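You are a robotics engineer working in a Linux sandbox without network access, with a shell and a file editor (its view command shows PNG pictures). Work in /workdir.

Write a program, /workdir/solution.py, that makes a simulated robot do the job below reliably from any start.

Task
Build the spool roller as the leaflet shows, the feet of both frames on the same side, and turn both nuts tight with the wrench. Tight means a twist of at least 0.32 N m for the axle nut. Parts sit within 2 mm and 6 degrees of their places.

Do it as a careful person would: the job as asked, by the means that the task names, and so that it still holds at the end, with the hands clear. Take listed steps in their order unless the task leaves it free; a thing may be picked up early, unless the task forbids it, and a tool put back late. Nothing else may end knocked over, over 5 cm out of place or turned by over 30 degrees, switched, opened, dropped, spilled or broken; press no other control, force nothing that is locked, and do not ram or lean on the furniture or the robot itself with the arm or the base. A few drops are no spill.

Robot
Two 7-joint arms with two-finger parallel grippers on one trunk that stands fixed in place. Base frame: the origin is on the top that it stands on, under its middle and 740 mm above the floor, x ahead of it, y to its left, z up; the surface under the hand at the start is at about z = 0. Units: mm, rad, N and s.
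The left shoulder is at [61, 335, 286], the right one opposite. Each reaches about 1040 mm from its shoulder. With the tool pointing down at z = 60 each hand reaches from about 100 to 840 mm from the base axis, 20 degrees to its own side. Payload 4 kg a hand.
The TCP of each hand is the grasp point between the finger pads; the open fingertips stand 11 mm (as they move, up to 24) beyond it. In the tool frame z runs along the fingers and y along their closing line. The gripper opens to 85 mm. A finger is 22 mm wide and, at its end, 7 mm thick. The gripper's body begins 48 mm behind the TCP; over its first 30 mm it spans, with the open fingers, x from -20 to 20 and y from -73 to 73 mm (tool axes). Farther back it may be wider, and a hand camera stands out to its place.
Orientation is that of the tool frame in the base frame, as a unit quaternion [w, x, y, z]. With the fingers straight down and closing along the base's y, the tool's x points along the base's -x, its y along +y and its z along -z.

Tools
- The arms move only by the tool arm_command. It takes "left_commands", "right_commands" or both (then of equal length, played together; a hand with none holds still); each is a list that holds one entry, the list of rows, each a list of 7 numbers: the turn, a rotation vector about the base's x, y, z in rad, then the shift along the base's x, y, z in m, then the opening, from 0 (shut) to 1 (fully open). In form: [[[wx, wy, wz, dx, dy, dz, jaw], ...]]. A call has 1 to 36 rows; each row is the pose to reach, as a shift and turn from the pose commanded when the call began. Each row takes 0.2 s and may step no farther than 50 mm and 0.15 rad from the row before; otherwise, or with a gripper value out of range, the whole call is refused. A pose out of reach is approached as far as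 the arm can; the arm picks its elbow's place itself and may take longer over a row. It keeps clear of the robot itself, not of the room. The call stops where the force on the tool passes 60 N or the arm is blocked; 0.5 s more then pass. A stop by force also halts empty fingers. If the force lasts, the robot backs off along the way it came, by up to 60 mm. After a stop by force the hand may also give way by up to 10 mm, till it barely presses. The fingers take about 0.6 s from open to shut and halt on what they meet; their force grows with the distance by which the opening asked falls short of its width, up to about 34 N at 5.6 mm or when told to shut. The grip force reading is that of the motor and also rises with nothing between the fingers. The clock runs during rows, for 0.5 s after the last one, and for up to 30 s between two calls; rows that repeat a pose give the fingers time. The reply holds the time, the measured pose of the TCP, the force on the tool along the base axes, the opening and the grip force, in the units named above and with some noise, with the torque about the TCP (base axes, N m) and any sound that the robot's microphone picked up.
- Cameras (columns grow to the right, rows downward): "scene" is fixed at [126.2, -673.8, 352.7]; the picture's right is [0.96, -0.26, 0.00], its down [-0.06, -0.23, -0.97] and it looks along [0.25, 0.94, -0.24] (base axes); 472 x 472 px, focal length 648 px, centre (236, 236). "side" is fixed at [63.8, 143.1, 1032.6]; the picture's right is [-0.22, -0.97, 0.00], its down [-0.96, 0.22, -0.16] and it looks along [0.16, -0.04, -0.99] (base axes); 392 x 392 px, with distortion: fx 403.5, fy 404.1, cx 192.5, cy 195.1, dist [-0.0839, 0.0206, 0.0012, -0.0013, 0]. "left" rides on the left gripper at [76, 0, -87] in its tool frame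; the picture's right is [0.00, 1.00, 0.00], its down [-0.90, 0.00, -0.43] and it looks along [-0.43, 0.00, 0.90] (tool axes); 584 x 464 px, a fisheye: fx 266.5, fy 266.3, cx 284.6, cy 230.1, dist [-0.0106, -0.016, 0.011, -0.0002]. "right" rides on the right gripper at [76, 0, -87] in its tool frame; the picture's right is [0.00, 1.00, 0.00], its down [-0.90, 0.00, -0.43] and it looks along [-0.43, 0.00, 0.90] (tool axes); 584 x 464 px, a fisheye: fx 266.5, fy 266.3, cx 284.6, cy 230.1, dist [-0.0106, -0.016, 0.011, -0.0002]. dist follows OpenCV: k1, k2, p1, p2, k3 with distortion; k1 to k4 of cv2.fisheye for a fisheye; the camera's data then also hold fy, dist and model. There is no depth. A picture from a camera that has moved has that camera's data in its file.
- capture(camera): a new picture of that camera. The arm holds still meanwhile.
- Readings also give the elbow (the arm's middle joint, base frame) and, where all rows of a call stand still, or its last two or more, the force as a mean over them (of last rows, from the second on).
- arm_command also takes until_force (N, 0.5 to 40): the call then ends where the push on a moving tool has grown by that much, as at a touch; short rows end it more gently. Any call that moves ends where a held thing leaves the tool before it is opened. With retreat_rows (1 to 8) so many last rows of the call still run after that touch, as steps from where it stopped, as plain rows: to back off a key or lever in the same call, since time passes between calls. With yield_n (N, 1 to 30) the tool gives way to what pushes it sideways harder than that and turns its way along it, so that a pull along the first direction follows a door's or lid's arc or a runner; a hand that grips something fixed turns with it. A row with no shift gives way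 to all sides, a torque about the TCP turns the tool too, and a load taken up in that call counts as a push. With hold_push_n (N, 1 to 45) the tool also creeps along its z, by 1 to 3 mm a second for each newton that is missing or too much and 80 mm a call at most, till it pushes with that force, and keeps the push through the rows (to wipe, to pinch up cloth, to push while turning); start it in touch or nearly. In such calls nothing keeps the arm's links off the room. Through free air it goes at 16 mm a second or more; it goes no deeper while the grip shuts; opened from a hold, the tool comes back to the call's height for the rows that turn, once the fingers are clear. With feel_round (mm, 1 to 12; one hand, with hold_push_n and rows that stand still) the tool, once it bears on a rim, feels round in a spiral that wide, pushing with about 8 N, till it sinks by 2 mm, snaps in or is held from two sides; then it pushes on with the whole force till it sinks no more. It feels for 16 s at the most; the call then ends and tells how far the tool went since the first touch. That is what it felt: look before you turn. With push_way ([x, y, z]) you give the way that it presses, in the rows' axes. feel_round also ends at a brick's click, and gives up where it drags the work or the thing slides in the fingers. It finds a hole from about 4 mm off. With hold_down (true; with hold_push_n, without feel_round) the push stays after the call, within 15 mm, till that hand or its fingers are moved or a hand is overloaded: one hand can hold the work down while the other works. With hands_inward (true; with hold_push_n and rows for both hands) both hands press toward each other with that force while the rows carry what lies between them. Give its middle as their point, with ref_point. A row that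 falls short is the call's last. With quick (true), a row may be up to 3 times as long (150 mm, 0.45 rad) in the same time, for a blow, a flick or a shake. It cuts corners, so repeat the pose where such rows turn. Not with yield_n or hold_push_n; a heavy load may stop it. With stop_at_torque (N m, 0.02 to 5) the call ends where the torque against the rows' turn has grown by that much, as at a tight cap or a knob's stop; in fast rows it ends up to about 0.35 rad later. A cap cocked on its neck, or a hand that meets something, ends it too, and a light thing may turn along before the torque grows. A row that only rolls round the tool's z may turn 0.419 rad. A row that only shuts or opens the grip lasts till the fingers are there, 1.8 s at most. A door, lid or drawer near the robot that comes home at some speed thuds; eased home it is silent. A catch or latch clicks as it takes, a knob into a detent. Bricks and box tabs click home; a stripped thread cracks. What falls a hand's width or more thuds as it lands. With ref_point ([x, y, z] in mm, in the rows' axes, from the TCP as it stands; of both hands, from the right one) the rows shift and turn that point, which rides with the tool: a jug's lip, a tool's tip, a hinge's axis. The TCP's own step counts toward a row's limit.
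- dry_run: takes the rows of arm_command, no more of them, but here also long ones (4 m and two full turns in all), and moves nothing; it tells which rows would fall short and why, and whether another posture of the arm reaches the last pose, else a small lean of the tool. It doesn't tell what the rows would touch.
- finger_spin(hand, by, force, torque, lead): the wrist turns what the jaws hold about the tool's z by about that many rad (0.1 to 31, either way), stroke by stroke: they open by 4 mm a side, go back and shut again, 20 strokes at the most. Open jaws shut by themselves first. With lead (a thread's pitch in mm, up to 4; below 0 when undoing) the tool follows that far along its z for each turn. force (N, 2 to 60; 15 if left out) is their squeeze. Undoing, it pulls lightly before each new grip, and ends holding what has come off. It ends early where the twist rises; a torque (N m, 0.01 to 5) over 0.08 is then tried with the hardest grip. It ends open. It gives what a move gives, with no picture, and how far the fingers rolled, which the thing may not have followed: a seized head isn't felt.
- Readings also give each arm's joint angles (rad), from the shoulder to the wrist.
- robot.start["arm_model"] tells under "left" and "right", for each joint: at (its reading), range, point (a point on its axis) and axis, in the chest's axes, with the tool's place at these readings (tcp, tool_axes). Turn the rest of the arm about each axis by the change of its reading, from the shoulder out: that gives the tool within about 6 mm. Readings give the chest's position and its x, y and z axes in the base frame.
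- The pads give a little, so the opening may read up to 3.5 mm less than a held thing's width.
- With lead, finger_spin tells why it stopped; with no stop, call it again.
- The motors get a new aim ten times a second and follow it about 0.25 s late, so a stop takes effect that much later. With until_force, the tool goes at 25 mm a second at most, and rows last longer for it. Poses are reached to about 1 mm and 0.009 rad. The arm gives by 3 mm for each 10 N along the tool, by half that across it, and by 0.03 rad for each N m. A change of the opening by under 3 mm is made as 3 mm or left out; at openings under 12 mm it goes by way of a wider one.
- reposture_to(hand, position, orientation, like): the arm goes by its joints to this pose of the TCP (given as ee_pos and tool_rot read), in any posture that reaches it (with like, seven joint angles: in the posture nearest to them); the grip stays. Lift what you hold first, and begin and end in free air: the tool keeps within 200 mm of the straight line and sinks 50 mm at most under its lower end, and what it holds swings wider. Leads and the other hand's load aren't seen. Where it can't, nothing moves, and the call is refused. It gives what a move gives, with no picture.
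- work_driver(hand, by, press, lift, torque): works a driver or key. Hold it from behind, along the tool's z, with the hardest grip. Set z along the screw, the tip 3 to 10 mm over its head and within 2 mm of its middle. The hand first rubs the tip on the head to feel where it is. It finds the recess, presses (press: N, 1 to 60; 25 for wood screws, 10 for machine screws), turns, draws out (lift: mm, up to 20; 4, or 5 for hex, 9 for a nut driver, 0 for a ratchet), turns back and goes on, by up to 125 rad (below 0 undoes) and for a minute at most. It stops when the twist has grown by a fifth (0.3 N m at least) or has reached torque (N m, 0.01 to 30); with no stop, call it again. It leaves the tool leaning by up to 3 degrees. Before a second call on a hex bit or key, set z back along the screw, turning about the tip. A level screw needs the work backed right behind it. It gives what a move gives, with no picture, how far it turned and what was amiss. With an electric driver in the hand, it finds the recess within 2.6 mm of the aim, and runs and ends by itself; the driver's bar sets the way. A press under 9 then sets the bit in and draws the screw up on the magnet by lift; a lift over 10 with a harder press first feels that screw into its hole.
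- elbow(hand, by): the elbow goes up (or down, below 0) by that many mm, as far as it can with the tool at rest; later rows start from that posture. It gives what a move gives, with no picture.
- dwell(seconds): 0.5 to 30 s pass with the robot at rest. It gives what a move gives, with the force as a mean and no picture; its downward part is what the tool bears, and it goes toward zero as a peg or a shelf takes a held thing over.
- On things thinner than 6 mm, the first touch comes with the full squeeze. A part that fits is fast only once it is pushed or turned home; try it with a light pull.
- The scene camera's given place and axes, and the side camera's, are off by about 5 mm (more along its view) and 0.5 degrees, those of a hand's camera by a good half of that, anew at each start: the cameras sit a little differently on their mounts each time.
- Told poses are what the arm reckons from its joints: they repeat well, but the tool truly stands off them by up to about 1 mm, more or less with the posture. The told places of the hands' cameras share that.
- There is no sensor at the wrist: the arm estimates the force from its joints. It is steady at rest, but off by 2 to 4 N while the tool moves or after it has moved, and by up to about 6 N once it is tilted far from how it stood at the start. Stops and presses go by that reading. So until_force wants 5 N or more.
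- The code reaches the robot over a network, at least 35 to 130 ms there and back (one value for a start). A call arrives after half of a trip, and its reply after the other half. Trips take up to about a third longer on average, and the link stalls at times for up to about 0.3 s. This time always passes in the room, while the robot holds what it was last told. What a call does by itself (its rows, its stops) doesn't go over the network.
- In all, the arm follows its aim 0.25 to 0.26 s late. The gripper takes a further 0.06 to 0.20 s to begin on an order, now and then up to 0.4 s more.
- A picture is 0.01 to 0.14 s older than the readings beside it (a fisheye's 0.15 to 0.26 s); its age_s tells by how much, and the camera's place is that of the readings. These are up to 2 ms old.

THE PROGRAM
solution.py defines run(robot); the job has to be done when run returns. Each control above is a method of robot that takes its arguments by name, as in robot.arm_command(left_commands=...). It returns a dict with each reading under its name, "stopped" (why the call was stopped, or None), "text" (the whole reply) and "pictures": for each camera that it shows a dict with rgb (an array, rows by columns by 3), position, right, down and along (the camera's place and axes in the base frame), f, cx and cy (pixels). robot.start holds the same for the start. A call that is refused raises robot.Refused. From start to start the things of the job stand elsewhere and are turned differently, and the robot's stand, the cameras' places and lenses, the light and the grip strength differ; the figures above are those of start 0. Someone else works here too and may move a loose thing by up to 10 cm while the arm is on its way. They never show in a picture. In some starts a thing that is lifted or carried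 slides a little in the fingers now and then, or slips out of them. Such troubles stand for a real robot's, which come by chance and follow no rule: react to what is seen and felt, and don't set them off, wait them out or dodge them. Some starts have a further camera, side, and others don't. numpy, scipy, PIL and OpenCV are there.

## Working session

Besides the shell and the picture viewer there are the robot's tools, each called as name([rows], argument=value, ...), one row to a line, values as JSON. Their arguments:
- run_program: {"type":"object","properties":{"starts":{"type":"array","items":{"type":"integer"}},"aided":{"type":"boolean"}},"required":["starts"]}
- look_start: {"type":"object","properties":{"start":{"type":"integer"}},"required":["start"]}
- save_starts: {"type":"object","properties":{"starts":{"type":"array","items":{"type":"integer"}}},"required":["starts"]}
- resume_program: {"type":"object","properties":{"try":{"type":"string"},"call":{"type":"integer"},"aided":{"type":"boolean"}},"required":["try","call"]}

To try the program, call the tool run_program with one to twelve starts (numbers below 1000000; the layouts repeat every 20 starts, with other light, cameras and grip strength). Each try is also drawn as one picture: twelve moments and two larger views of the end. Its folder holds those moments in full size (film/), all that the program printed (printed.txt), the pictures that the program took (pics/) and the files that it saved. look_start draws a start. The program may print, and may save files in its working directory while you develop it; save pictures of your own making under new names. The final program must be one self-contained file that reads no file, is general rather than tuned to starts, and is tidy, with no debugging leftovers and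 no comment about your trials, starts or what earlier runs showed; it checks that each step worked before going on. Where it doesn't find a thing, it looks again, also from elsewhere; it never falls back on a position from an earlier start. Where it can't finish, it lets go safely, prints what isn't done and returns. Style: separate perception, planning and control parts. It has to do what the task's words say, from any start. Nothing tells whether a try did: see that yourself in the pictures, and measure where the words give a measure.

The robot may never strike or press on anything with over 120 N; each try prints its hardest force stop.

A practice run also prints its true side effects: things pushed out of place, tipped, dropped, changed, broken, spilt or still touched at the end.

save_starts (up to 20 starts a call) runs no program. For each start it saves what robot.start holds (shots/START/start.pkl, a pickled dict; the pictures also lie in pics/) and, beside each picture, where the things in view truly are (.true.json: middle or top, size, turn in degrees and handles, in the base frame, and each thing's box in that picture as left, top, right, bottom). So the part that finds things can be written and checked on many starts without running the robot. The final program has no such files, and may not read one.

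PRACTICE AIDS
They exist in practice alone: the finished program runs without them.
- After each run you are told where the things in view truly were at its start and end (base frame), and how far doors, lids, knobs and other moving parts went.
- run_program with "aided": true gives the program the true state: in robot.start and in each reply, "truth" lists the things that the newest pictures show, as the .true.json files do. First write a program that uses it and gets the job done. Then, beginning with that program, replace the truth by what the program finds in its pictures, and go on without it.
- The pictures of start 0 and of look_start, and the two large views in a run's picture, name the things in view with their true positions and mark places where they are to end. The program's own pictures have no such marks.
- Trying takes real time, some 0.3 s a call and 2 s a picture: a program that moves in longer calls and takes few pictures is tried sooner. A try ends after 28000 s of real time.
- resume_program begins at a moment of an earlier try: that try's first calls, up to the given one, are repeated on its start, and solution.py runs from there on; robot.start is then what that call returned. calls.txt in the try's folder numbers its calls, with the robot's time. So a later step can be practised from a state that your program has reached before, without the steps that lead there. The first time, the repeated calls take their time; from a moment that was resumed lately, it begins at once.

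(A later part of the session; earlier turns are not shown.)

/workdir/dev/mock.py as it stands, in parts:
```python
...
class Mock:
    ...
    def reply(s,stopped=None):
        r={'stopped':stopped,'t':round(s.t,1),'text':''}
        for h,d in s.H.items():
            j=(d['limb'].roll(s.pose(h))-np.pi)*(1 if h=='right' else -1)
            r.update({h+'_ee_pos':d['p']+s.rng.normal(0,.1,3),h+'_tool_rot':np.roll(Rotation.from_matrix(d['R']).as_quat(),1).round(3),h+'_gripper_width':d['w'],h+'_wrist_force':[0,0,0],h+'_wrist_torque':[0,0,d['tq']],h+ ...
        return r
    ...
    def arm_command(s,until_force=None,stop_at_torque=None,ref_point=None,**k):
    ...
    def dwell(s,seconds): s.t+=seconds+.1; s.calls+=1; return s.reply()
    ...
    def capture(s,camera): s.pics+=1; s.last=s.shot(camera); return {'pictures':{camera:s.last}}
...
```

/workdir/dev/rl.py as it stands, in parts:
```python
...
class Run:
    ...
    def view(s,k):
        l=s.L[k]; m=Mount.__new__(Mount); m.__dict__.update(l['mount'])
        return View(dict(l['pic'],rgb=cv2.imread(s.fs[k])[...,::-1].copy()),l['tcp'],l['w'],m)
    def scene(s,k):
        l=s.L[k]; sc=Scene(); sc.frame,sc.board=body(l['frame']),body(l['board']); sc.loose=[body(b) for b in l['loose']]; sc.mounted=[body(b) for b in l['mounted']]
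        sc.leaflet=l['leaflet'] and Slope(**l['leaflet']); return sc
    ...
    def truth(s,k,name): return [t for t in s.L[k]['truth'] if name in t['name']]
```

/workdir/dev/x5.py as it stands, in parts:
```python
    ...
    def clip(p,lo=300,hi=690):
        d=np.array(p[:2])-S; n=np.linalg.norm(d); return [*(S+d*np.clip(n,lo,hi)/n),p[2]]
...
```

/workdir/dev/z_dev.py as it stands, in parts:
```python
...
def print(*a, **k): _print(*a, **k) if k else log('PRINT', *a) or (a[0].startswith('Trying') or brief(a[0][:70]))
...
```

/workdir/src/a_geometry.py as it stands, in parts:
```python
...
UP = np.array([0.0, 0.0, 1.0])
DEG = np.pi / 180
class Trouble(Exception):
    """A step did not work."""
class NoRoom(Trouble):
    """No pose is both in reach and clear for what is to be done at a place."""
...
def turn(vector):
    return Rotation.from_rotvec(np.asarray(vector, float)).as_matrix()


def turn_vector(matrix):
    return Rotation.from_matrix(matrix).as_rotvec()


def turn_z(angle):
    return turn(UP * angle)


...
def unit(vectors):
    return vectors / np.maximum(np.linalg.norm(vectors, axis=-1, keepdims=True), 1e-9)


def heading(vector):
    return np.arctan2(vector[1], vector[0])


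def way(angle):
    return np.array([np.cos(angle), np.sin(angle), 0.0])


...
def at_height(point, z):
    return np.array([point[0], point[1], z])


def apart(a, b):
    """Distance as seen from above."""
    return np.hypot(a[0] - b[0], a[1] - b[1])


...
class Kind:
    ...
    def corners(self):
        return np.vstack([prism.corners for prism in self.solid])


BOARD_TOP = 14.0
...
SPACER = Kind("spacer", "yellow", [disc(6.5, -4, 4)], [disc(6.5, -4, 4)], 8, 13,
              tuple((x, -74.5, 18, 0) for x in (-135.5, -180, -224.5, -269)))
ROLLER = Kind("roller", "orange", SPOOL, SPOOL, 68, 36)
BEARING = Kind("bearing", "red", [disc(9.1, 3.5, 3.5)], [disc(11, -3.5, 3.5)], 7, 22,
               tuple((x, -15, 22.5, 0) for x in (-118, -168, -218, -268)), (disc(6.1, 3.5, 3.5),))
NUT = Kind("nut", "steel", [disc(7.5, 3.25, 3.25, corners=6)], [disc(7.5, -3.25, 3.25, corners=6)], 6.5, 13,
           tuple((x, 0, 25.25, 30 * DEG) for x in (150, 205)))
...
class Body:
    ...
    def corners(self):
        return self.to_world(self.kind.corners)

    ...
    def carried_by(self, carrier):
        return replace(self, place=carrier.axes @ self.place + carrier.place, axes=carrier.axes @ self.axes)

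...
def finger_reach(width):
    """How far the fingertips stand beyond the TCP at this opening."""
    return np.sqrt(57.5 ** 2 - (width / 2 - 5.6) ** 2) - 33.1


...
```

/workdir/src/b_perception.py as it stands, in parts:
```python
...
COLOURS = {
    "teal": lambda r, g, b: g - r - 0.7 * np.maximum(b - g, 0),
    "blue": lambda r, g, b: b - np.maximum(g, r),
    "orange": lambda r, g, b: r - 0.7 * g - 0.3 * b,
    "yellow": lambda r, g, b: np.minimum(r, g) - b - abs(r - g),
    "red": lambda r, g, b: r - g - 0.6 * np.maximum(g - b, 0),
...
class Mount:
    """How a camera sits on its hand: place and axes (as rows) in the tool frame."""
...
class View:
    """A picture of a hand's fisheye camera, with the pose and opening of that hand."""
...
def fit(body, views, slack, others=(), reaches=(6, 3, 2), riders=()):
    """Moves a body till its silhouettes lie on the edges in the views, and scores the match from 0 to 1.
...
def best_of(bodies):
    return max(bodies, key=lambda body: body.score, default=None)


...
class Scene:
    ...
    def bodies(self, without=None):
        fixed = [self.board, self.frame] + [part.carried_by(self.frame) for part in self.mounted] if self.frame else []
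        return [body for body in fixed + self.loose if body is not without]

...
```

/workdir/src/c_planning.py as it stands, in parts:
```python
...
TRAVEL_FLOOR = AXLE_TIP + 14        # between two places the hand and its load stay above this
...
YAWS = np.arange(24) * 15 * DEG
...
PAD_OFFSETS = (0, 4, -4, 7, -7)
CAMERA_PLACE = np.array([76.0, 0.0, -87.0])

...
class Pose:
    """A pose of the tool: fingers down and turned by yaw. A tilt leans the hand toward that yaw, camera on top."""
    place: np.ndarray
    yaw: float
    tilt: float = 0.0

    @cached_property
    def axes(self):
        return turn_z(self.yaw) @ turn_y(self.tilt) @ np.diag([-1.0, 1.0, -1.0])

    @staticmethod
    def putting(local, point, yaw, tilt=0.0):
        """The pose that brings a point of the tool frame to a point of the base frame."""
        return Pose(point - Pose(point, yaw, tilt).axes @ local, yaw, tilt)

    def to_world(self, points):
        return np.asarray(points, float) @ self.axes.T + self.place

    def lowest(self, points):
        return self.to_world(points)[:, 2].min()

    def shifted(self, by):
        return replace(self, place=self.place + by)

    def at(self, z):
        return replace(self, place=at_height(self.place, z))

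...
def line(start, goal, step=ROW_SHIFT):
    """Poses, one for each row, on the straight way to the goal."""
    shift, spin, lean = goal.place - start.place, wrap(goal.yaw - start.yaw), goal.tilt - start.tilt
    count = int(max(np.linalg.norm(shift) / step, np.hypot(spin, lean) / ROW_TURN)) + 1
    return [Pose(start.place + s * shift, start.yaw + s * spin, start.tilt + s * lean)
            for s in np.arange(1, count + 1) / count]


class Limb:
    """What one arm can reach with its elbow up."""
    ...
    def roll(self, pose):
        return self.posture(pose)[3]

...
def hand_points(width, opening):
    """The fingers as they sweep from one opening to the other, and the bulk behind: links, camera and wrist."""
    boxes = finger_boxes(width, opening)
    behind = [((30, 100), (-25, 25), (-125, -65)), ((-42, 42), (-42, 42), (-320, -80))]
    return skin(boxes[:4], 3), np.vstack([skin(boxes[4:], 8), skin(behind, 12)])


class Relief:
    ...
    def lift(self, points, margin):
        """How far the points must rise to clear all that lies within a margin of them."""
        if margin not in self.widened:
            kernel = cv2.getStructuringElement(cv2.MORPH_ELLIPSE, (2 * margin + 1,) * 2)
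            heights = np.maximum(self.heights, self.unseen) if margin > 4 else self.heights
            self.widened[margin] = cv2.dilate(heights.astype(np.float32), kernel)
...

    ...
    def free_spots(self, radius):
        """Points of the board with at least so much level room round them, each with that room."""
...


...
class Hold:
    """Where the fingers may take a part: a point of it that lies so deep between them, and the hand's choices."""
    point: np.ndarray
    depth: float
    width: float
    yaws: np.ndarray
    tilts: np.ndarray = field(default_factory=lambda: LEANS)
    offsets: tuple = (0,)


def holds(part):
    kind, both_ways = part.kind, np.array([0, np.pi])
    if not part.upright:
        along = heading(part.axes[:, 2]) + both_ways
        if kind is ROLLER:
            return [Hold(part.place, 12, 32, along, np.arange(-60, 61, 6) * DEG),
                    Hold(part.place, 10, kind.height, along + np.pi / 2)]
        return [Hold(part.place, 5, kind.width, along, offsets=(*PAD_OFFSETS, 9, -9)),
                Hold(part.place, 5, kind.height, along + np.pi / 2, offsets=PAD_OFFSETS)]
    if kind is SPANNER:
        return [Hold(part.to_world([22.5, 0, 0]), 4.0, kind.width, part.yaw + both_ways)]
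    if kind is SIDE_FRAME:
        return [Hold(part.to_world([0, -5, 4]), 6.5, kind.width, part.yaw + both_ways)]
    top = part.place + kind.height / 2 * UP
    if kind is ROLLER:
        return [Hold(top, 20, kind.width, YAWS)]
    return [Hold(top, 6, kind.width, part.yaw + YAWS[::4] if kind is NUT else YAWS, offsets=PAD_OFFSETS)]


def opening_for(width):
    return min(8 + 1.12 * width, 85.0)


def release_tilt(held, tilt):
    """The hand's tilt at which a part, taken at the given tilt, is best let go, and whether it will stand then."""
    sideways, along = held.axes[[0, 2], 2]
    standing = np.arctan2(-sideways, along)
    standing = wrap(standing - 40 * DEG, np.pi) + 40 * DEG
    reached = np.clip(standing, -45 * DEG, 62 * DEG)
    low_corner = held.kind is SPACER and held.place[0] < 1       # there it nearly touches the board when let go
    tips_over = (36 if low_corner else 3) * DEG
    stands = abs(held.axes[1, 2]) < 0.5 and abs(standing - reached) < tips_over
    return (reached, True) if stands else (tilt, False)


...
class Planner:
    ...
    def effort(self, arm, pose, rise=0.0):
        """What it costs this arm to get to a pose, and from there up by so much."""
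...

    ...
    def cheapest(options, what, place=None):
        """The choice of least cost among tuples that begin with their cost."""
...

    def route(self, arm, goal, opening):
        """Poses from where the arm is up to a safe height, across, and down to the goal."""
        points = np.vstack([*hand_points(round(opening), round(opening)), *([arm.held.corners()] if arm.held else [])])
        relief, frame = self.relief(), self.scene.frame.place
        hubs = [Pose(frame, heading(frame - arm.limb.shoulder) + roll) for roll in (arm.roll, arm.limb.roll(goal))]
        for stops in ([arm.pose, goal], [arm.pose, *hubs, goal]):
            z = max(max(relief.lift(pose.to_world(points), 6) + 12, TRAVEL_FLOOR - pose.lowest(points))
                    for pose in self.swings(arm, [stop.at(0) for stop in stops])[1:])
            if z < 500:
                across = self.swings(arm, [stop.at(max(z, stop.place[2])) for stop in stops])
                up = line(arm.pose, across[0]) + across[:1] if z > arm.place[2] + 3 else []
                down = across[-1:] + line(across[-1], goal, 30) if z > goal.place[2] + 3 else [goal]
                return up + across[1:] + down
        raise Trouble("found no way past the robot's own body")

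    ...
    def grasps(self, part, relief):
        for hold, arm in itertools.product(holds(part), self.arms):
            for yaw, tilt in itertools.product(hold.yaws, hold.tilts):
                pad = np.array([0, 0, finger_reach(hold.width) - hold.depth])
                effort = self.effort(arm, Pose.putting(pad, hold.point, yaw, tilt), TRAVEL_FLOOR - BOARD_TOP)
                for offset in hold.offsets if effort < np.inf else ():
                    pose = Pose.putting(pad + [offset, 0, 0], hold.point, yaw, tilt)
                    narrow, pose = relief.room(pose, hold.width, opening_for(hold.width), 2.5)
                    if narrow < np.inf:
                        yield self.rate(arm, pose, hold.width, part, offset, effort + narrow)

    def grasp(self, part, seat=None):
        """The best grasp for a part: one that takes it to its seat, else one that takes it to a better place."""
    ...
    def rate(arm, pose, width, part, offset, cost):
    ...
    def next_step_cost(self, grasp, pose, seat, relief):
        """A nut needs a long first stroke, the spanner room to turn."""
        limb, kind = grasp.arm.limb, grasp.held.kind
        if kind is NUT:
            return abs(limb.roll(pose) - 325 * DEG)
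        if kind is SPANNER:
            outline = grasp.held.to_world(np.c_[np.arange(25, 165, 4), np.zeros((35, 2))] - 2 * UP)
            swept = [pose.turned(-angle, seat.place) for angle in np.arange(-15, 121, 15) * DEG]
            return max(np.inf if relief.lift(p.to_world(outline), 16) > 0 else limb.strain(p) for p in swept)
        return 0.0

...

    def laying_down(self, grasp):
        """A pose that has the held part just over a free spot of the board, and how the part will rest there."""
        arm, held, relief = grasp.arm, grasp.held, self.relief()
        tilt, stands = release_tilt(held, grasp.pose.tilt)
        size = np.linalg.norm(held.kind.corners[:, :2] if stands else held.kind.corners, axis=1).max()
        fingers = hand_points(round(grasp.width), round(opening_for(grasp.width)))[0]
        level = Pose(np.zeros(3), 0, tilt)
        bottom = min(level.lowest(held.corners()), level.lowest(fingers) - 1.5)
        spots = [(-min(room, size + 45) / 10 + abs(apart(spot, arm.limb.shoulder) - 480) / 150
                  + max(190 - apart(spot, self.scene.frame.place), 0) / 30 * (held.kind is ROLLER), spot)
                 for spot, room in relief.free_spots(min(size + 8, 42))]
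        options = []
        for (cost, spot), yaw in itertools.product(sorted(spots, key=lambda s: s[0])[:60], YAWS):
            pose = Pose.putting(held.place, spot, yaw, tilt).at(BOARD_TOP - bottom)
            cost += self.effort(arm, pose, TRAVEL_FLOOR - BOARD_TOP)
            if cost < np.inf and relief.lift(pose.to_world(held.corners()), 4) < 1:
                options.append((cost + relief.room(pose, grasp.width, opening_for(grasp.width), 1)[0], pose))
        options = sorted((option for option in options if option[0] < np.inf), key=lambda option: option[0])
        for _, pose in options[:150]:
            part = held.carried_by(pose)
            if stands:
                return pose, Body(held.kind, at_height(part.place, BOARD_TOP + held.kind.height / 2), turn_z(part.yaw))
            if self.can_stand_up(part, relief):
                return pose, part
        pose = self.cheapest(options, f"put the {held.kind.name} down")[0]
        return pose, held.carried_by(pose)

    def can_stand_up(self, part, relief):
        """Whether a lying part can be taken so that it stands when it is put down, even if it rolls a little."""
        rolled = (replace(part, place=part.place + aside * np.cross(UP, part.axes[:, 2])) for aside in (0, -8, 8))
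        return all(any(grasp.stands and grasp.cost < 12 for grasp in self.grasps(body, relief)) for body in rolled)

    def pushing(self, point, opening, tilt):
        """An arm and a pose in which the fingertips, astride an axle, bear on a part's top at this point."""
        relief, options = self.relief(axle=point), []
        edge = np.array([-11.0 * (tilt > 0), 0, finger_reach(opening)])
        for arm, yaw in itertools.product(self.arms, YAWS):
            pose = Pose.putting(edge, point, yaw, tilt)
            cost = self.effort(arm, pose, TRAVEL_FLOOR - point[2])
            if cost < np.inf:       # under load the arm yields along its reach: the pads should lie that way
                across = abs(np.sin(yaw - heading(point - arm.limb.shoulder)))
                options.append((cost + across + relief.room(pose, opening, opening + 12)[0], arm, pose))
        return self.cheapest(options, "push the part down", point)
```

```bash
cd /workdir && ls runs | tail -30 && for s in 120 121 122 123 124 125 126 127 128 129 130 131; do echo $s $(cut -c1-420 runs/009_start$s/printed.txt); done; cat dev/x6.py dev/t6.py dev/t8.py
```

```text
007_start34
007_start37
008_start100
008_start101
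008_start102
008_start103
008_start104
008_start105
008_start106
008_start107
008_start108
008_start109
008_start110
008_start111
009_start120
009_start121
009_start122
009_start123
009_start124
009_start125
009_start126
009_start127
009_start128
009_start129
009_start130
009_start131
010_start0
010_start11
010_start20
010_start31
120 found14 |rspac h1.4 |rspac h1.0 |rbear h91.3 [the right arm fell short of its pose] h- h89.7 [the right arm fell short of its pose] h- h89.5 [the right arm fell short of its pose] h- h89.3 [the right arm fell short of its pose] h- h89.0 [the right arm fell short of its pose] h89.4 h-1.2 |rbear h91.2 h0.0 |rroll h0.9 |rroll h8.7 PUSH5.4 h8.4 PUSH5.6 h7.7 h-4.3 |rbear/8 h27.5 h-0.2 |rbear/16 h29.0 [the right arm fell s
121 found14 |rspac h0.7 [found no way to take the spacer] h- h- h- |rspac h2.1 |rbear h92.2 h1.6 |rbear h94.3 PUSH4.8 h0.5 |rroll h-0.8 |rroll h-0.1 |rbear h31.5 h1.2 |rbear h29.4 h0.1 [found no way to take the spacer] h- h- h- [found no way to take the spacer] h- h- h- [found no way to take the spacer] h- h- h- [found no way to take the spacer] h- h- h- [found no way to take the spacer] ABORT t=558 wall=1322
122 found14 |rspac h0.8 |rspac h0.6 |rbear h92.3 h0.8 |rbear h91.7 h0.6 |rroll h-0.7 |rroll h-1.0 |rbear h28.0 h0.0 |rbear h29.4 h-0.0 |lspac h-0.9 [found no way to take the spacer] h- h- h- [found no way to take the spacer] h- h- h- [found no way to take the spacer] h- h- h- [found no way to take the spacer] h- h- h- [found no way to take the spacer] h- h- h- [found no way to take the spacer] ABORT t=640 wall=1504
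123 found14 |rspac h-0.1 |rspac h1.4 |rbear h90.7 h0.1 |rbear h93.9 h0.1 |rroll h0.4 |rroll*/-36 [the fingers missed the roller] h- h- h- |rroll*/48 [the fingers missed the roller] h- h- h- |rroll*/-36 [the fingers missed the roller] h- h- h- |rroll*/48 [the fingers missed the roller] h- h- h- |rroll*/-36 [the fingers missed the roller] h- h- h- |rroll*/48 [the fingers missed the roller] ABORT t=573 wall=1050
124 found14 |rspac h0.2 |rspac PROBE1.3 h-0.7 |rbear h92.1 h0.2 |rbear h90.6 h-0.7 |lroll HAND1.6 h-0.7 |lroll h-1.1 |lbear h27.2 h-0.7 |lbear/-8 h31.5 [the left arm fell short of its pose] h- h27.7 [the left arm fell short of its pose] h27.9 [the left arm fell short of its pose] h27.7 [the left arm fell short of its pose] h- h27.4 [the left arm fell short of its pose] h27.6 [the left arm fell short of its pose] ABORT t=
125 found14 |rspac h0.1 |rspac h0.9 |rbear h94.8 [the right arm fell short of its pose] h93.3 [the right arm fell short of its pose] h1.9 |rbear h90.2 h1.0 |rroll h0.5 |rroll*/-36 [the fingers missed the roller] h- h- h- |rroll*/-36 [the fingers missed the roller] h- h- h- |rroll*/12 [the fingers missed the roller] h- h- h- |rroll*/-36 [the fingers missed the roller] ABORT t=464 wall=908
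126 found14 |rspac h-0.2 |rspac h1.1 |rbear h91.4 h-0.4 |rbear h91.1 [found no way to push the part down] |rroll h30.6 h-1.1 |lroll h-0.3 |lroll HAND2.4 h1.3 |lbear/-8 h29.6 h-1.1 |lbear/-8 HAND2.3 h- h29.3 h-0.2 |lspac h0.6 |lspac PROBE1.3 h0.7 |lside NOFRAME NOFRAME NOFRAME MOVED(None) [found no way to take the side frame] NOFRAME NOFRAME NOFRAME [found no way to take the side frame] NOFRAME NOFRAME NOFRAME [found no w
127 found14 |rspac h-0.1 |rspac/-8 h-0.0 |rbear h93.7 [the right arm fell short of its pose] h- h90.6 [the right arm fell short of its pose] h- h90.4 [the right arm fell short of its pose] h2.6 h0.8 |rbear h90.9 h0.4 |rroll*/-36 [the fingers missed the roller] h- h- h- |rroll h2.7 h-3.0 |rroll*/-36 [the fingers missed the roller] h- h- h- MOVED(None) |rroll*/12 [the fingers missed the roller] ABORT t=502 wall=1141
128 found14 |rspac h0.8 |rspac PROBE1.3 h1.1 |rbear h91.5 h0.6 |rbear h91.7 h0.3 |rroll h0.7 |rroll*/48 [the fingers missed the roller] h- h- h- |rroll*/-36 [the fingers missed the roller] h- h- h- |rroll*/-36 [the fingers missed the roller] h- h- h- |rroll*/48 [the fingers missed the roller] h- h- h- |rroll*/-36 [the fingers missed the roller] h- h- h- |rroll*/48 [the fingers missed the roller] ABORT t=586 wall=1048
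129 found14 |rspac [the fingers missed the spacer] h- h- h- |rspac h1.3 |rspac h-0.5 |rbear h94.2 h0.3 |rbear h93.9 h-0.0 |rroll h-0.6 |rroll h-0.4 |rbear h26.9 h-0.1 |rbear h29.7 h-0.4 [found no way to take the spacer] h- h- h- [found no way to take the spacer] h- h- h- [found no way to take the spacer] h- h- h- [found no way to take the spacer] h- h- h- [found no way to take the spacer] ABORT t=550 wall=1401
130 found14 |rspac h0.3 |rspac h-0.1 |rbear h91.9 h0.7 |rbear h94.2 PUSH5.1 h0.2 |rroll h-3.3 [found no way to take the roller] h- h- h- [found no way to take the roller] h- h- h- [found no way to take the roller] h- h- h- [found no way to take the roller] h- h- h- [found no way to take the roller] h- h- h- [found no way to take the roller] ABORT t=396 wall=799
131 found14 |rspac h0.6 |rspac h-0.0 |rbear h94.5 [the right arm fell short of its pose] h- h92.0 [the right arm fell short of its pose] h- h90.6 [the right arm fell short of its pose] h- h90.3 [the right arm fell short of its pose] h- h90.4 [the right arm fell short of its pose] h- h90.3 [the right arm fell short of its pose] ABORT t=257 wall=576
import os
START = int(os.getcwd().split('start')[-1].split('_')[0])
def run(robot):
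    np.set_printoptions(precision=2, suppress=True, linewidth=250)
    F = open('log.txt', 'w', buffering=1)
    arm = Arm(robot, 'right'); spot = np.array([235., 60, 0]) if START % 20 == 0 else np.array([520., 25, 0])
    arm.opening = 0
    arm.move(arm.limb.swing(arm.pose, arm.roll, Pose(at_height(spot, 200), heading(spot - arm.limb.shoulder) + np.pi)))
    def cmd(shifts, **o):
        r = robot.arm_command(right_commands=[[[0, 0, 0, *[float(v) / 1000 for v in s], 0] for s in shifts]], **o); arm.read(r); return r
    base = arm.place.copy(); A0 = arm.axes.copy(); C = np.zeros(3); rng = np.random.default_rng(0)
    def note(tag, r): print(tag, 'C', C, 'err', arm.place - base - C, 'rot', turn_vector(arm.axes @ A0.T) * 1000, 'F', arm.force, 'T', arm.torque, 't', r['t'], (r['stopped'] or '')[:30], file=F)
    if START < 20:
        for d in [np.eye(3)[k] * s * 10 for k in range(3) for s in (1, -1)] * 2:
            note(f'A{d}', cmd([d, d, d * 0, d * 0]))
        for d in [np.eye(3)[k] * s * 10 for k in range(3) for s in (1, -1)]:
            note(f'A4{d}', cmd([d, d] + [d * 0] * 8))
        for k in range(3):
            for s in [1] * 10 + [-1] * 10:
                d = np.eye(3)[k] * 0.25 * s; r = cmd([d]); C = C + d; note('B', r)
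        for k in range(8):
            d = unit(rng.normal(size=3)) * 8; note('Cdither', cmd([d, d] + [np.array([1, 1, 1]) * a for a in (3, -2.2, 1.6, -1.1, .7, -.4, 0, 0)]))
        for k in range(8):
            d = np.array([.25, .25, 0]); r = cmd([d + 10 * UP, d + 10 * UP, d + 5 * UP, d, d]); C = C + d; note('D', r)
    else:
        d = -155. * UP; r = cmd([d * k / 8 for k in range(1, 9)]); C = C + d; note('low', r)
        for k in range(20):
            d = -2 * UP; r = cmd([d, d]); C = C + d; note('E', r)
            if arm.force[2] > 48 or r['stopped']: break
        for f in (20, 40):
            cmd([UP * 20, UP * 40]); arm.go(arm.pose.at(46)); C = arm.place - base
            note(f'until{f}', cmd([-1.6 * k * UP for k in range(1, 30)], until_force=f)); note('then', cmd([0 * UP] * 2))
        cmd([UP * 20, UP * 40]); arm.go(arm.pose.at(42)); C = arm.place - base
        r = cmd([0 * UP] * 10, hold_push_n=40); note('hold', r); print(r['text'], file=F); note('then', cmd([0 * UP] * 2))
        note('up', cmd([UP * 20, UP * 40]))
from rl import *
import collections
TN = {'spacer': 'axle spacer', 'roller': 'flanged roller', 'bearing': 'skate bearing', 'nut': 'axle nut', 'side frame': 'side frame', 'spanner': 'spanner'}
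D=collections.defaultdict(list); ims=[]
for name in sorted(glob.glob('/workdir/runs/%s_start*'%sys.argv[1])):
    r=Run(os.path.basename(name)); fe=[]
    for k,l in enumerate(r.L):
        T=r.truth(k,'axle frame')
        if k>12 and T: fe.append(np.array(T[0]['centre'])-body(l['frame']).to_world([0,-9,52]))
    for k,l in enumerate(r.L):
        if l['why'].startswith('hover') and l['held']:
            v=r.view(k); h=r.held(k); part=h.carried_by(v.hand[0]); sc=r.scene(k)
            t=min(r.truth(k,TN[h.kind.name]),key=lambda t:np.linalg.norm(part.place-t['centre']),default=None)
            if t is None: print(r.st,k,'no truth'); continue
            c=part.to_world([76 if h.kind is SPANNER else 0,-9 if h.kind is SIDE_FRAME else 0,0])
            e=(t['centre']-c-np.median(fe,0)*[1,1,0])@v.tool
            if h.kind in (SPACER,BEARING,NUT): part=replace(part,kind=replace(h.kind,colour='shade',seen=h.kind.solid,holes=()))
            a=fit(part,[v],(2,2,0,0,0,0),sc.bodies()); b=fit(part,[v],(2,2,4,0,0,0),sc.bodies(),(8,4,2)); 
            da,db=(a.place-part.place)@v.tool,(b.place-part.place)@v.tool
            D[h.kind.name].append([*e,*da[:2],*db,a.score,b.score])
            if abs(e[2])>1.2 or abs(da[0])>.9 or abs(e[0])>1.2 or a.score<.45:
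                print(r.st,k,h.kind.name,'true',e,'tilt',t['tilt'],'xyfit',da[:2],'%.2f'%a.score,'xyz',db,'%.2f'%b.score); ims.append(draw(S,v,[a],3,sc.bodies(),(part.place+(30*UP if h.kind is ROLLER else 0),150)))
for k,v in D.items(): v=np.array(v); print(k,len(v),'\n med',np.median(v,0),'\n sd ',1.48*np.median(abs(v-np.median(v,0)),0),'corr',np.corrcoef(v[:,0],v[:,3])[0,1] if len(v)>2 else 0)
tile(ims[:12],6,'/workdir/pics/m1.png')
from rl import *
ims=[]; rows=[]
for name in sorted(glob.glob('/workdir/runs/%s_start*'%sys.argv[1])):
    r=Run(os.path.basename(name))
    for k,l in enumerate(r.L):
        if l['why'].startswith('take'):
            v=r.view(k); sc=r.scene(k)
            for p in sc.parts(SPACER):
                t=min(r.truth(k,'spacer'),key=lambda t:apart(t['centre'],p.place),default=None)
                if apart(p.place,v.tcp)<70 and t and apart(t['centre'],p.place)<4:
                    o=sc.bodies(without=p); a=fit(p,[v],slack_of(p,3),o); b=spacer_attitude(a,[v],sc.board,o); up=abs(t['tilt']-90)>45
                    rows.append((up,a.score,b.upright==up))
                    if not up or b.upright!=up:
                        print(r.st,k,t['centre'],t['yaw'],'prior',p.upright,a.place,'%.2f'%a.score,round(heading(a.axes[:,2])/DEG),'att',b.upright,b.place,'%.2f'%b.score,round(heading(b.axes[:,2])/DEG)); ims.append(draw(S,v,[b,sc.board],7,o,(p.place,150)))
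rows=np.array(rows); print(len(rows),rows[:,2].mean(),np.percentile(rows[:,1],[0,5,25,50])); tile(ims[:6],min(len(ims),6),'/workdir/pics/m1.png')
```

```bash
cd /workdir && cp -r src src_v1 && cat > src/d_control.py <<'EOF'
# ======================================================================================
# Control
# ======================================================================================

FULLY_OPEN = 85.0
ROLL_ROW = 0.4      # a row that only rolls the tool may turn it this far
GIVE = 0.75         # the most that the arm yields to a push from below, for each N
DRAG_GIVE = 12.0    # how far it yields while it pushes a bearing along an axle
DRIFT = 0.33        # as it yields, the tool moves away from the shoulder by this share of that


class Arm:
    """One arm with its gripper and its camera."""

    def __init__(self, robot, side):
        self.robot, self.side = robot, side
        self.limb = Limb(robot.start["arm_model"][side], robot.start["chest position"])
        self.read(robot.start)
        self.mount = Mount(robot.start["pictures"][side], self.place, self.axes)
        self.aim, self.aim_axes = self.place, self.axes     # as last commanded: rows count from there
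        self.opening = min(self.width, FULLY_OPEN)          # as last asked
        self.held = None                                    # the part between the fingers, in the tool frame
        self.resting = self.calibrated = False

    def read(self, reply):
        def reading(name):
            return np.array(reply[f"{self.side}_{name}"], float)
        self.place, self.width = reading("ee_pos"), float(reading("gripper_width"))
        self.axes = Rotation.from_quat(np.roll(reading("tool_rot"), -1)).as_matrix()
        self.force, self.torque = reading("wrist_force"), reading("wrist_torque")
        self.roll = np.pi + reading("joint angles")[6] * (1 if self.side == "right" else -1)
        self.stopped = reply.get("stopped")

    @property
    def pose(self):
        return Pose.of(self.place, self.axes)

    @property
    def aimed(self):
        return Pose.of(self.aim, self.aim_axes)

    def correct_aim(self, share=1.0):
        """Moves the reckoned aim by this share toward the measured pose."""
        self.aim = self.aim + share * (self.place - self.aim)
        self.aim_axes = turn(share * turn_vector(self.axes @ self.aim_axes.T)) @ self.aim_axes

    def play(self, rows, **options):
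        """Plays rows of a turn and a shift, both counted from the aim."""
        listed = [[*map(float, spin), *(float(d) / 1000 for d in shift), self.opening / FULLY_OPEN] for spin, shift in rows]
        self.read(self.robot.arm_command(**{f"{self.side}_commands": [listed]}, **options))
        self.aim, self.aim_axes = self.aim + rows[-1][1], turn(rows[-1][0]) @ self.aim_axes
        if self.stopped:
            self.correct_aim()
        if self.held and self.width < 4:
            name, self.held = self.held.kind.name, None
            raise Trouble(f"the {name} slipped out of the fingers")

    def follow(self, poses, **options):
        """Moves through poses, one for each row; tells whether it was stopped on the way."""
        while poses:
            rows = [np.array([turn_vector(pose.axes @ self.aim_axes.T), pose.place - self.aim]) for pose in poses[:33]]
            rows = list(itertools.takewhile(lambda row: np.linalg.norm(row[0]) < 2.9, rows))
            lead_in = int(np.max(np.linalg.norm(rows[0], axis=1) / [0.145, 48])) + 1
            self.play([rows[0] * k / lead_in for k in range(1, lead_in)] + rows, **options)
            if self.stopped:
                return True
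            if not options and np.linalg.norm(self.place - self.aim) > 15:
                self.correct_aim()
                raise Trouble(f"the {self.side} arm fell short of its pose")
            poses = poses[len(rows):]
        return False

    def move(self, poses):
        """Moves through poses in free air."""
        if self.follow(poses + poses[-1:]):
            raise Trouble(f"the {self.side} arm met something on its way")
        self.correct_aim(0.3 if np.linalg.norm(self.place - self.aim) < 1.5 else 1.0)

    def go(self, goal, step=12.0):
        for _ in range(2):
            self.move(line(self.pose, goal, step))
            if np.linalg.norm(self.place - goal.place) < 1.5:
                return

    def rise(self, by, step=20.0):
        self.go(self.aimed.at(self.place[2] + by), step)

    def touch(self, goal, force, gentle=6.0):
        """Goes down toward a pose, slowly over its last stretch, till it meets that force; tells whether it did."""
        start = self.aimed
        slow = goal.shifted(np.clip(start.place[2] - goal.place[2], 0, gentle) * UP)
        fast = line(start, slow, 5) if start.place[2] > slow.place[2] + 0.5 else []
        return self.follow(fast + line(fast[-1] if fast else start, goal, 1.6), until_force=force)

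    def press(self, goal, force, touch=0.0, stop=True):
        """Pushes something from so far above a pose straight down; tells how far above that pose it got.

        With a hard stop there, the rows lead on beyond it till the force is reached."""
        heights = np.r_[np.arange(150, 0, -5), np.arange(0, -(GIVE * force + 3) * stop - 1, -2.5)]
        heights = heights[heights < self.aim[2] - goal.place[2] - 1]
        gives = np.clip(touch - heights, 0, DRAG_GIVE) + np.maximum(-heights - DRAG_GIVE, 0)
        inward = DRIFT * unit(at_height(self.limb.shoulder - goal.place, 0))
        if not self.follow([goal.shifted(z * UP + give * inward) for z, give in zip(heights, gives)], until_force=force):
            self.follow([goal.at(self.place[2])] * 2, until_force=force)
        return self.place[2] - goal.place[2]

    def nudge(self, shift):
        self.play([(np.zeros(3), shift)])

    def grip(self, opening):
        self.opening = float(opening)
        self.nudge(np.zeros(3))

    def release(self):
        self.held = None
        self.grip(opening_for(self.width))

    def spin(self, angle, step=ROLL_ROW, **options):
        """Rolls the upright tool, clockwise as seen from above; tells how far it got."""
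        before, count = self.roll, min(int(abs(angle) / step) + 1, 36)
        self.play([(-UP * angle * k / count, np.zeros(3)) for k in range(1, count + 1)], **options)
        return before - self.roll

    def twist_about(self, pivot):
        """The torque, in N m, with which the tool's load resists a clockwise turn about an upright axis."""
        return (self.torque + np.cross(self.place - pivot, self.force) / 1000)[2]

    def look(self):
        self.read(self.robot.dwell(seconds=0.5))
        picture = self.robot.capture(camera=self.side)["pictures"][self.side]
        return View(picture, self.place, self.width, self.mount)
EOF
python3 - <<'EOF'
import re
def sub(path, old, new):
    s=open(path).read(); assert s.count(old)==1,(path,old,s.count(old)); open(path,'w').write(s.replace(old,new))
c='src/c_planning.py'
sub(c,'''    @staticmethod
    def putting(''','''    @staticmethod
    def of(place, axes):
        return Pose(place, heading(axes[:, 1]) - np.pi / 2, np.arctan2(axes[2, 0], -axes[2, 2]))

    @staticmethod
    def putting(''')
sub(c,'''    offsets: tuple = (0,)

''','''    offsets: tuple = (0,)
    firm: bool = True       # whether the part keeps its attitude as the fingers shut

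''')
sub(c,'''            return [Hold(part.place, 12, 32, along, np.arange(-60, 61, 6) * DEG),
                    Hold(part.place, 10, kind.height, along + np.pi / 2)]
        return [Hold(part.place, 5, kind.width, along, offsets=(*PAD_OFFSETS, 9, -9)),
                Hold(part.place, 5, kind.height, along + np.pi / 2, offsets=PAD_OFFSETS)]
''','''            return [Hold(part.place, 12, 30, along, np.arange(-60, 61, 6) * DEG, (0,)),
                    Hold(part.place, 10, kind.height, along + np.pi / 2),
                    *(Hold(part.to_world([0, 0, z]), 12, 30, along, np.arange(-54, 55, 6) * DEG) for z in (-16, 16))]
        return [Hold(part.place, 5, kind.width, along, offsets=(*PAD_OFFSETS, 9, -9)),
                Hold(part.place, 5, kind.height, along + np.pi / 2, offsets=(*PAD_OFFSETS, 9, -9)),
                *(Hold(part.place, 5, kind.width * np.cos(aslant) + kind.height * abs(np.sin(aslant)), along + aslant,
                       offsets=PAD_OFFSETS, firm=False) for aslant in np.array([-68, -45, -22, 22, 45, 68]) * DEG)]
''')
sub(c,"np.arange(-60, 61, 6) * DEG, (0,))","np.arange(-60, 61, 6) * DEG)")
sub(c,'''    stands = abs(held.axes[1, 2]) < 0.5 and abs(standing - reached) < tips_over
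''','''    hangs = Pose(np.zeros(3), 0, reached).to_world(held.place - 12 * UP)[2] < 10
    stands = abs(held.axes[1, 2]) < 0.3 and abs(standing - reached) < tips_over and hangs
''')
sub(c,'''                        yield self.rate(arm, pose, hold.width, part, offset, effort + narrow)''',
'''                        aside = apart(hold.point, part.place) * (part.kind is ROLLER)
                        yield self.rate(arm, pose, hold.width, part, offset, effort + narrow + aside / 8 + 3 * (not hold.firm))''')
s=open(c).read()
a=s.index('    def laying_down'); b=s.index('    def can_stand_up')
s=s[:a]+'''    def set_downs(self, grasp, tilt, stands, relief):
        """Poses at this tilt that have the held part just over a free spot of the board, the best first."""
        arm, held = grasp.arm, grasp.held
        size = np.linalg.norm(held.kind.corners[:, :2] if stands else held.kind.corners, axis=1).max()
        fingers = hand_points(round(grasp.width), round(opening_for(grasp.width)))[0]
        level = Pose(np.zeros(3), 0, tilt)
        bottom = min(level.lowest(held.corners()), level.lowest(fingers) - 1.5)
        spots = [(-min(room, size + 45) / 10 + abs(apart(spot, arm.limb.shoulder) - 480) / 150
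                  + max(190 - apart(spot, self.scene.frame.place), 0) / 30 * (held.kind is ROLLER), spot)
                 for spot, room in relief.free_spots(min(size + 8, 42))]
        options = []
        for (cost, spot), yaw in itertools.product(sorted(spots, key=lambda s: s[0])[:60], YAWS):
            pose = Pose.putting(held.place, spot, yaw, tilt).at(BOARD_TOP - bottom)
            cost += self.effort(arm, pose, TRAVEL_FLOOR - BOARD_TOP)
            if cost < np.inf and relief.lift(pose.to_world(held.corners()), 4) < 1:
                options.append((cost + relief.room(pose, grasp.width, opening_for(grasp.width), 1)[0], pose))
        return [pose for cost, pose in sorted(options, key=lambda option: option[0]) if cost < np.inf]

    def laying_down(self, grasp):
        """A pose in which to let the held part go, upright if that can be, and how the part will rest there."""
        held, relief = replace(grasp.held, score=0.0), self.relief()
        tilt, stands = release_tilt(held, grasp.pose.tilt)
        for pose in self.set_downs(grasp, tilt, True, relief) if stands else ():
            part = held.carried_by(pose)
            return pose, Body(held.kind, at_height(part.place, BOARD_TOP + held.kind.height / 2), turn_z(part.yaw))
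        poses = self.set_downs(grasp, grasp.pose.tilt, False, relief)
        if not poses:
            raise NoRoom(f"put the {held.kind.name} down", None)
        pose = next((pose for pose in poses[:150] if self.can_stand_up(held.carried_by(pose), relief)), poses[0])
        return pose, held.carried_by(pose)

'''+s[b:]
a=s.index('    def pushing')
s=s[:a]+'''    def at_axle(self, point, opening, tilt, cost_of):
        """An arm and a pose in which the fingertips, astride an axle, are at this point of it."""
        relief, options = self.relief(axle=point), []
        edge = np.array([-11.0 * (tilt > 0), 0, finger_reach(opening)])
        for arm, yaw in itertools.product(self.arms, YAWS):
            pose = Pose.putting(edge, point, yaw, tilt)
            cost = self.effort(arm, pose, TRAVEL_FLOOR - point[2])
            if cost < np.inf:
                options.append((cost + cost_of(arm, pose) + relief.room(pose, opening, opening + 12)[0], arm, pose))
        return self.cheapest(options, "reach the part on the axle", point)

    def pushing(self, point, opening, tilt):
        """Under load the arm yields along its reach: the pads should lie that way."""
        return self.at_axle(point, opening, tilt, lambda arm, pose: abs(np.sin(pose.yaw - heading(point - arm.limb.shoulder))))

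    def spinning(self, point):
        """A nut is best met with the wrist wound up for a long stroke."""
        return self.at_axle(point, NUT.width, 0, lambda arm, pose: abs(arm.limb.roll(pose) - WOUND_UP))

    def pinching(self, point, width, yaw):
        """The fingers close along the line that they would at this yaw."""
        return self.at_axle(point, width, 0, lambda arm, pose: 10 * abs(np.sin(pose.yaw - yaw)))
'''
s=s.replace("abs(limb.roll(pose) - 325 * DEG)","abs(limb.roll(pose) - WOUND_UP)")
s=s.replace("CAMERA_PLACE = np","WOUND_UP, UNWOUND = 325 * DEG, 25 * DEG      # the hand's roll at either end of a stroke on a nut\nCAMERA_PLACE = np")
s=s.replace('''        points = np.vstack([*hand_points(round(opening), round(opening)), *([arm.held.corners()] if arm.held else [])])
''','''        load = [arm.held.corners() + 6 * UP * (arm.held.kind is ROLLER)] if arm.held else []       # a roller may sink
        points = np.vstack([*hand_points(round(opening), round(opening)), *load])
''')
open(c,'w').write(s)
EOF
cd dev && python3 t6.py 009 2>&1 | cut -c1-200 | tail -40
```

```text
124 34 roller true [-0.63 -0.31  1.32] tilt 1 xyfit [ 1.5  -0.29] 0.62 xyz [-1.06 -0.16  2.6 ] 0.77
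124 37 roller true [-1.28 -0.17 -0.07] tilt 0 xyfit [0.09 0.08] 0.75 xyz [-1.44  0.05  1.47] 0.80
124 44 bearing true [-1.11 -0.32  0.73] tilt 0 xyfit [1.17 0.46] 0.48 xyz [-4.5  -0.05  6.34] 0.74
125 12 spacer true [ 0.03  0.62 -0.4 ] tilt 0 xyfit [1.79 0.8 ] 0.50 xyz [-1.49  0.7   4.41] 0.52
125 15 spacer true [ 0.24  0.15 -0.1 ] tilt 0 xyfit [1.57 0.93] 0.48 xyz [-1.19  0.83  3.82] 0.51
125 18 bearing true [ 0.02 -0.15  0.5 ] tilt 1 xyfit [2.16 0.41] 0.41 xyz [-4.82  0.86  9.04] 0.64
125 23 bearing true [-0.28 -0.43 -0.4 ] tilt 1 xyfit [2.25 1.17] 0.39 xyz [-3.58  1.45  7.39] 0.58
126 15 spacer true [-0.98  0.55 -0.2 ] tilt 0 xyfit [ 1.68 -0.5 ] 0.40 xyz [-1.49  0.33  4.45] 0.46
126 18 bearing true [-1.64  0.69  0.  ] tilt 1 xyfit [1.41 0.2 ] 0.39 xyz [0.58 0.16 1.11] 0.38
126 22 bearing true [-1.06  0.67  0.51] tilt 0 xyfit [1.36 0.46] 0.44 xyz [-0.95  0.42  2.85] 0.46
126 39 roller true [-0.23 -0.54 -2.91] tilt 1 xyfit [-2.39  0.3 ] 0.63 xyz [-1.2   0.29 -1.11] 0.70
126 42 bearing true [ 0.4  -0.6  -0.25] tilt 0 xyfit [ 1.56 -0.43] 0.43 xyz [-3.6   0.23  5.69] 0.66
126 46 bearing true [ 0.38 -0.43  2.17] tilt 0 xyfit [ 3.91 -0.97] 0.43 xyz [-2.01  0.39  7.45] 0.49
126 51 spacer true [ 0.57  0.35 -0.6 ] tilt 0 xyfit [0.94 0.23] 0.55 xyz [-2.56  0.27  4.51] 0.74
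126 54 spacer true [ 1.4  -0.42 -0.19] tilt 1 xyfit [1.42 0.33] 0.61 xyz [-1.79  0.37  4.1 ] 0.78
127 15 spacer true [ 0.71 -0.3  -0.73] tilt 0 xyfit [0.93 0.25] 0.56 xyz [-0.61  0.15  2.01] 0.59
127 18 bearing true [0.94 0.16 0.1 ] tilt 1 xyfit [ 1.9 -0.5] 0.46 xyz [-1.05 -0.24  3.59] 0.51
128 12 spacer true [ 0.03 -0.43  0.3 ] tilt 0 xyfit [1.1  0.22] 0.45 xyz [-1.43  0.16  3.2 ] 0.49
128 18 bearing true [-0.13  0.62 -0.4 ] tilt 0 xyfit [1.86 0.63] 0.31 xyz [-0.25  0.54  2.72] 0.35
128 22 bearing true [0.6  1.16 0.59] tilt 0 xyfit [1.67 0.32] 0.49 xyz [-2.64  0.27  5.36] 0.74
129 16 spacer true [ 0.83 -0.11 -0.41] tilt 0 xyfit [ 1.02 -0.02] 0.55 xyz [-2.99  0.2   5.06] 0.75
129 23 bearing true [-0.74  0.06  0.7 ] tilt 1 xyfit [0.92 0.34] 0.45 xyz [-4.87  1.49  8.68] 0.63
129 27 bearing true [-0.53  0.24 -0.2 ] tilt 0 xyfit [0.6  0.27] 0.37 xyz [-4.16  0.02  7.22] 0.69
129 38 bearing true [ 0.2  -0.26  0.1 ] tilt 1 xyfit [0.99 0.25] 0.56 xyz [-2.76  0.32  4.33] 0.74
130 18 bearing true [-0.13 -0.23 -0.2 ] tilt 0 xyfit [ 1.14 -1.03] 0.46 xyz [-4.13  0.39  7.63] 0.73
131 12 spacer true [0.68 0.54 0.1 ] tilt 0 xyfit [1.13 0.7 ] 0.58 xyz [-2.58  0.61  4.6 ] 0.77
131 15 spacer true [ 0.75 -0.07 -0.11] tilt 1 xyfit [1.15 0.58] 0.65 xyz [-1.99  0.48  3.83] 0.75
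131 18 bearing true [ 0.48 -0.68  0.3 ] tilt 0 xyfit [1.74 1.11] 0.61 xyz [-1.5   1.72  3.58] 0.51
spacer 27 
 med [ 0.24  0.15 -0.19  1.02  0.23 -1.91  0.19  3.89  0.54  0.59] 
 sd  [0.77 0.48 0.4  0.57 0.36 0.98 0.26 0.98 0.06 0.17] corr 0.13026794971122657
bearing 35 
 med [ 0.01 -0.07  0.    1.14  0.07 -2.57  0.25  4.58  0.47  0.64] 
 sd  [0.55 0.53 0.44 0.79 0.59 1.45 0.31 2.06 0.1  0.14] corr 0.10317064706542735
roller 17 
 med [-0.33 -0.17  0.13  0.09  0.3  -1.33  0.29  1.57  0.73  0.78] 
 sd  [0.54 0.52 0.23 0.37 0.28 0.47 0.26 0.9  0.06 0.04] corr -0.25297149637109534
side frame 1 
 med [ 1.11 -0.57 -0.1   0.29  0.4   0.35  0.41 -0.22  0.92  0.92] 
 sd  [0. 0. 0. 0. 0. 0. 0. 0. 0. 0.] corr 0
```

```bash
cd /workdir/dev && cat > t9.py <<'EOF'
from rl import *
import collections
from multiprocessing import Pool
TN = {'spacer': 'axle spacer', 'roller': 'flanged roller', 'bearing': 'skate bearing', 'nut': 'axle nut', 'side frame': 'side frame', 'spanner': 'spanner'}
COLOURS['dark']=lambda r,g,b:-(r+g+b)/3
COLOURS['rosy']=lambda r,g,b: 150*(r-g-0.6*np.maximum(g-b,0))/(r+20)
COLOURS['rosy2']=lambda r,g,b: 2*(r-g-0.6*np.maximum(g-b,0))
COLOURS['yel2']=lambda r,g,b: 2*(np.minimum(r, g) - b - abs(r - g))
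V={'spacer':[SPACER,replace(SPACER,colour='dark'),replace(SPACER,colour='yel2')],'bearing':[BEARING,replace(BEARING,colour='rosy'),replace(BEARING,colour='rosy2')],'roller':[ROLLER]}
def one(name):
    r=Run(os.path.basename(name)); out=[]
    for k,l in enumerate(r.L):
        if l['why'].startswith('hover') and l['held'] and l['held'][0] in V:
            v=r.view(k); h=r.held(k); part=h.carried_by(v.hand[0]); sc=r.scene(k)
            t=min(r.truth(k,TN[h.kind.name]),key=lambda t:np.linalg.norm(part.place-t['centre']),default=None)
            if t is None: continue
            e=(t['centre']-part.place)@v.tool
            for i,K in enumerate(V[h.kind.name]):
                F=[fit(replace(part,kind=K,place=part.place+by*v.tool[:,2]),[v],(.3,.3,2,0,0,0),sc.bodies(),(4,2)) for by in (0,-4,4,-8,8,12)]
                b=best_of(F); out.append((h.kind.name,i,r.st,k,e[0],e[2],(b.place-part.place)@v.tool[:,2],b.score,(F[0].place-part.place)@v.tool[:,2],F[0].score))
    return out
R=sum(Pool(6).map(one,sorted(glob.glob('/workdir/runs/%s_start*'%sys.argv[1]))),[])
for n in V:
    for i in range(len(V[n])):
        a=np.array([x[2:] for x in R if x[0]==n and x[1]==i]); d=a[:,4]-a[:,3]
        print(n,i,len(a),'err med %.2f sd %.2f'%(np.median(d),1.48*np.median(abs(d-np.median(d)))),'score',np.percentile(a[:,5],[0,10,50]))
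        for x in a[(abs(d)>1.8)|(abs(a[:,3])>1.8)][:8]: print('    ',x)
EOF
python3 t9.py 009 | cut -c1-150; nproc
```

```text
spacer 0 27 err med -0.34 sd 1.91 score [0.2  0.23 0.33]
     [120.    15.     0.05   0.2   -9.79   0.38   0.3    0.19]
     [121.    19.    -0.51   0.3   -2.34   0.31  -1.96   0.3 ]
     [122.    15.    -0.5    0.36  -1.47   0.45  -2.19   0.44]
     [123.    12.    -0.42  -0.3    7.76   0.2   -1.2    0.16]
     [124.    15.    -0.22   0.1   -3.77   0.44  -1.51   0.38]
     [126.    54.     0.72  -0.2    3.37   0.37   1.1    0.34]
     [128.    12.    -0.25   0.3   10.08   0.3   -1.14   0.25]
     [128.    15.     0.46   0.3   10.28   0.2   -0.61   0.15]
spacer 1 27 err med 0.76 sd 0.90 score [0.54 0.56 0.7 ]
     [124.    12.     0.39  -0.3    1.69   0.54   1.46   0.52]
     [125.    12.     0.38  -0.4    1.5    0.62   1.32   0.61]
     [126.    54.     0.72  -0.2    1.61   0.8    1.61   0.8 ]
     [127.    15.     1.08  -0.79   1.5    0.68   0.69   0.66]
spacer 2 27 err med -0.24 sd 2.71 score [0.29 0.38 0.47]
     [120.    12.     0.59  -0.3   -9.35   0.47  -0.05   0.42]
     [120.    15.     0.05   0.2   -9.68   0.57   0.44   0.3 ]
     [121.    19.    -0.51   0.3   -2.03   0.45  -2.03   0.45]
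     [122.    15.    -0.5    0.36  -4.33   0.47  -2.27   0.46]
     [123.    12.    -0.42  -0.3    8.19   0.39  -1.27   0.24]
     [124.    15.    -0.22   0.1   -4.67   0.49  -1.38   0.4 ]
     [125.    12.     0.38  -0.4   -3.07   0.42  -1.66   0.35]
     [126.    54.     0.72  -0.2    3.87   0.58   1.38   0.41]
bearing 0 35 err med -0.10 sd 0.56 score [0.19 0.46 0.86]
     [122.    36.     0.05  -2.5   -2.53   0.19  -2.53   0.19]
     [126.    46.    -0.33   2.27   3.06   0.97   2.44   0.97]
bearing 1 35 err med -0.12 sd 0.74 score [0.65 0.74 0.81]
     [120.    48.     0.54   0.85  -1.17   0.93  -0.25   0.93]
     [121.    36.    -0.17   0.2    2.02   0.74   0.2    0.7 ]
     [122.    36.     0.05  -2.5   -3.15   0.74  -2.74   0.72]
     [124.    44.    -0.75   0.68  -1.2    0.97  -0.61   0.97]
     [126.    46.    -0.33   2.27   2.26   0.97   2.26   0.97]
bearing 2 35 err med -0.18 sd 0.43 score [0.45 0.78 0.94]
     [122.    36.     0.05  -2.5   -2.76   0.45  -2.59   0.45]
     [126.    46.    -0.33   2.27   3.06   0.97   2.44   0.97]
roller 0 17 err med 0.62 sd 0.23 score [0.73 0.74 0.78]
     [120.    38.    -0.96   9.83  10.58   0.74   5.59   0.59]
     [126.    39.    -0.47  -2.91  -1.78   0.79  -2.04   0.78]
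2
```

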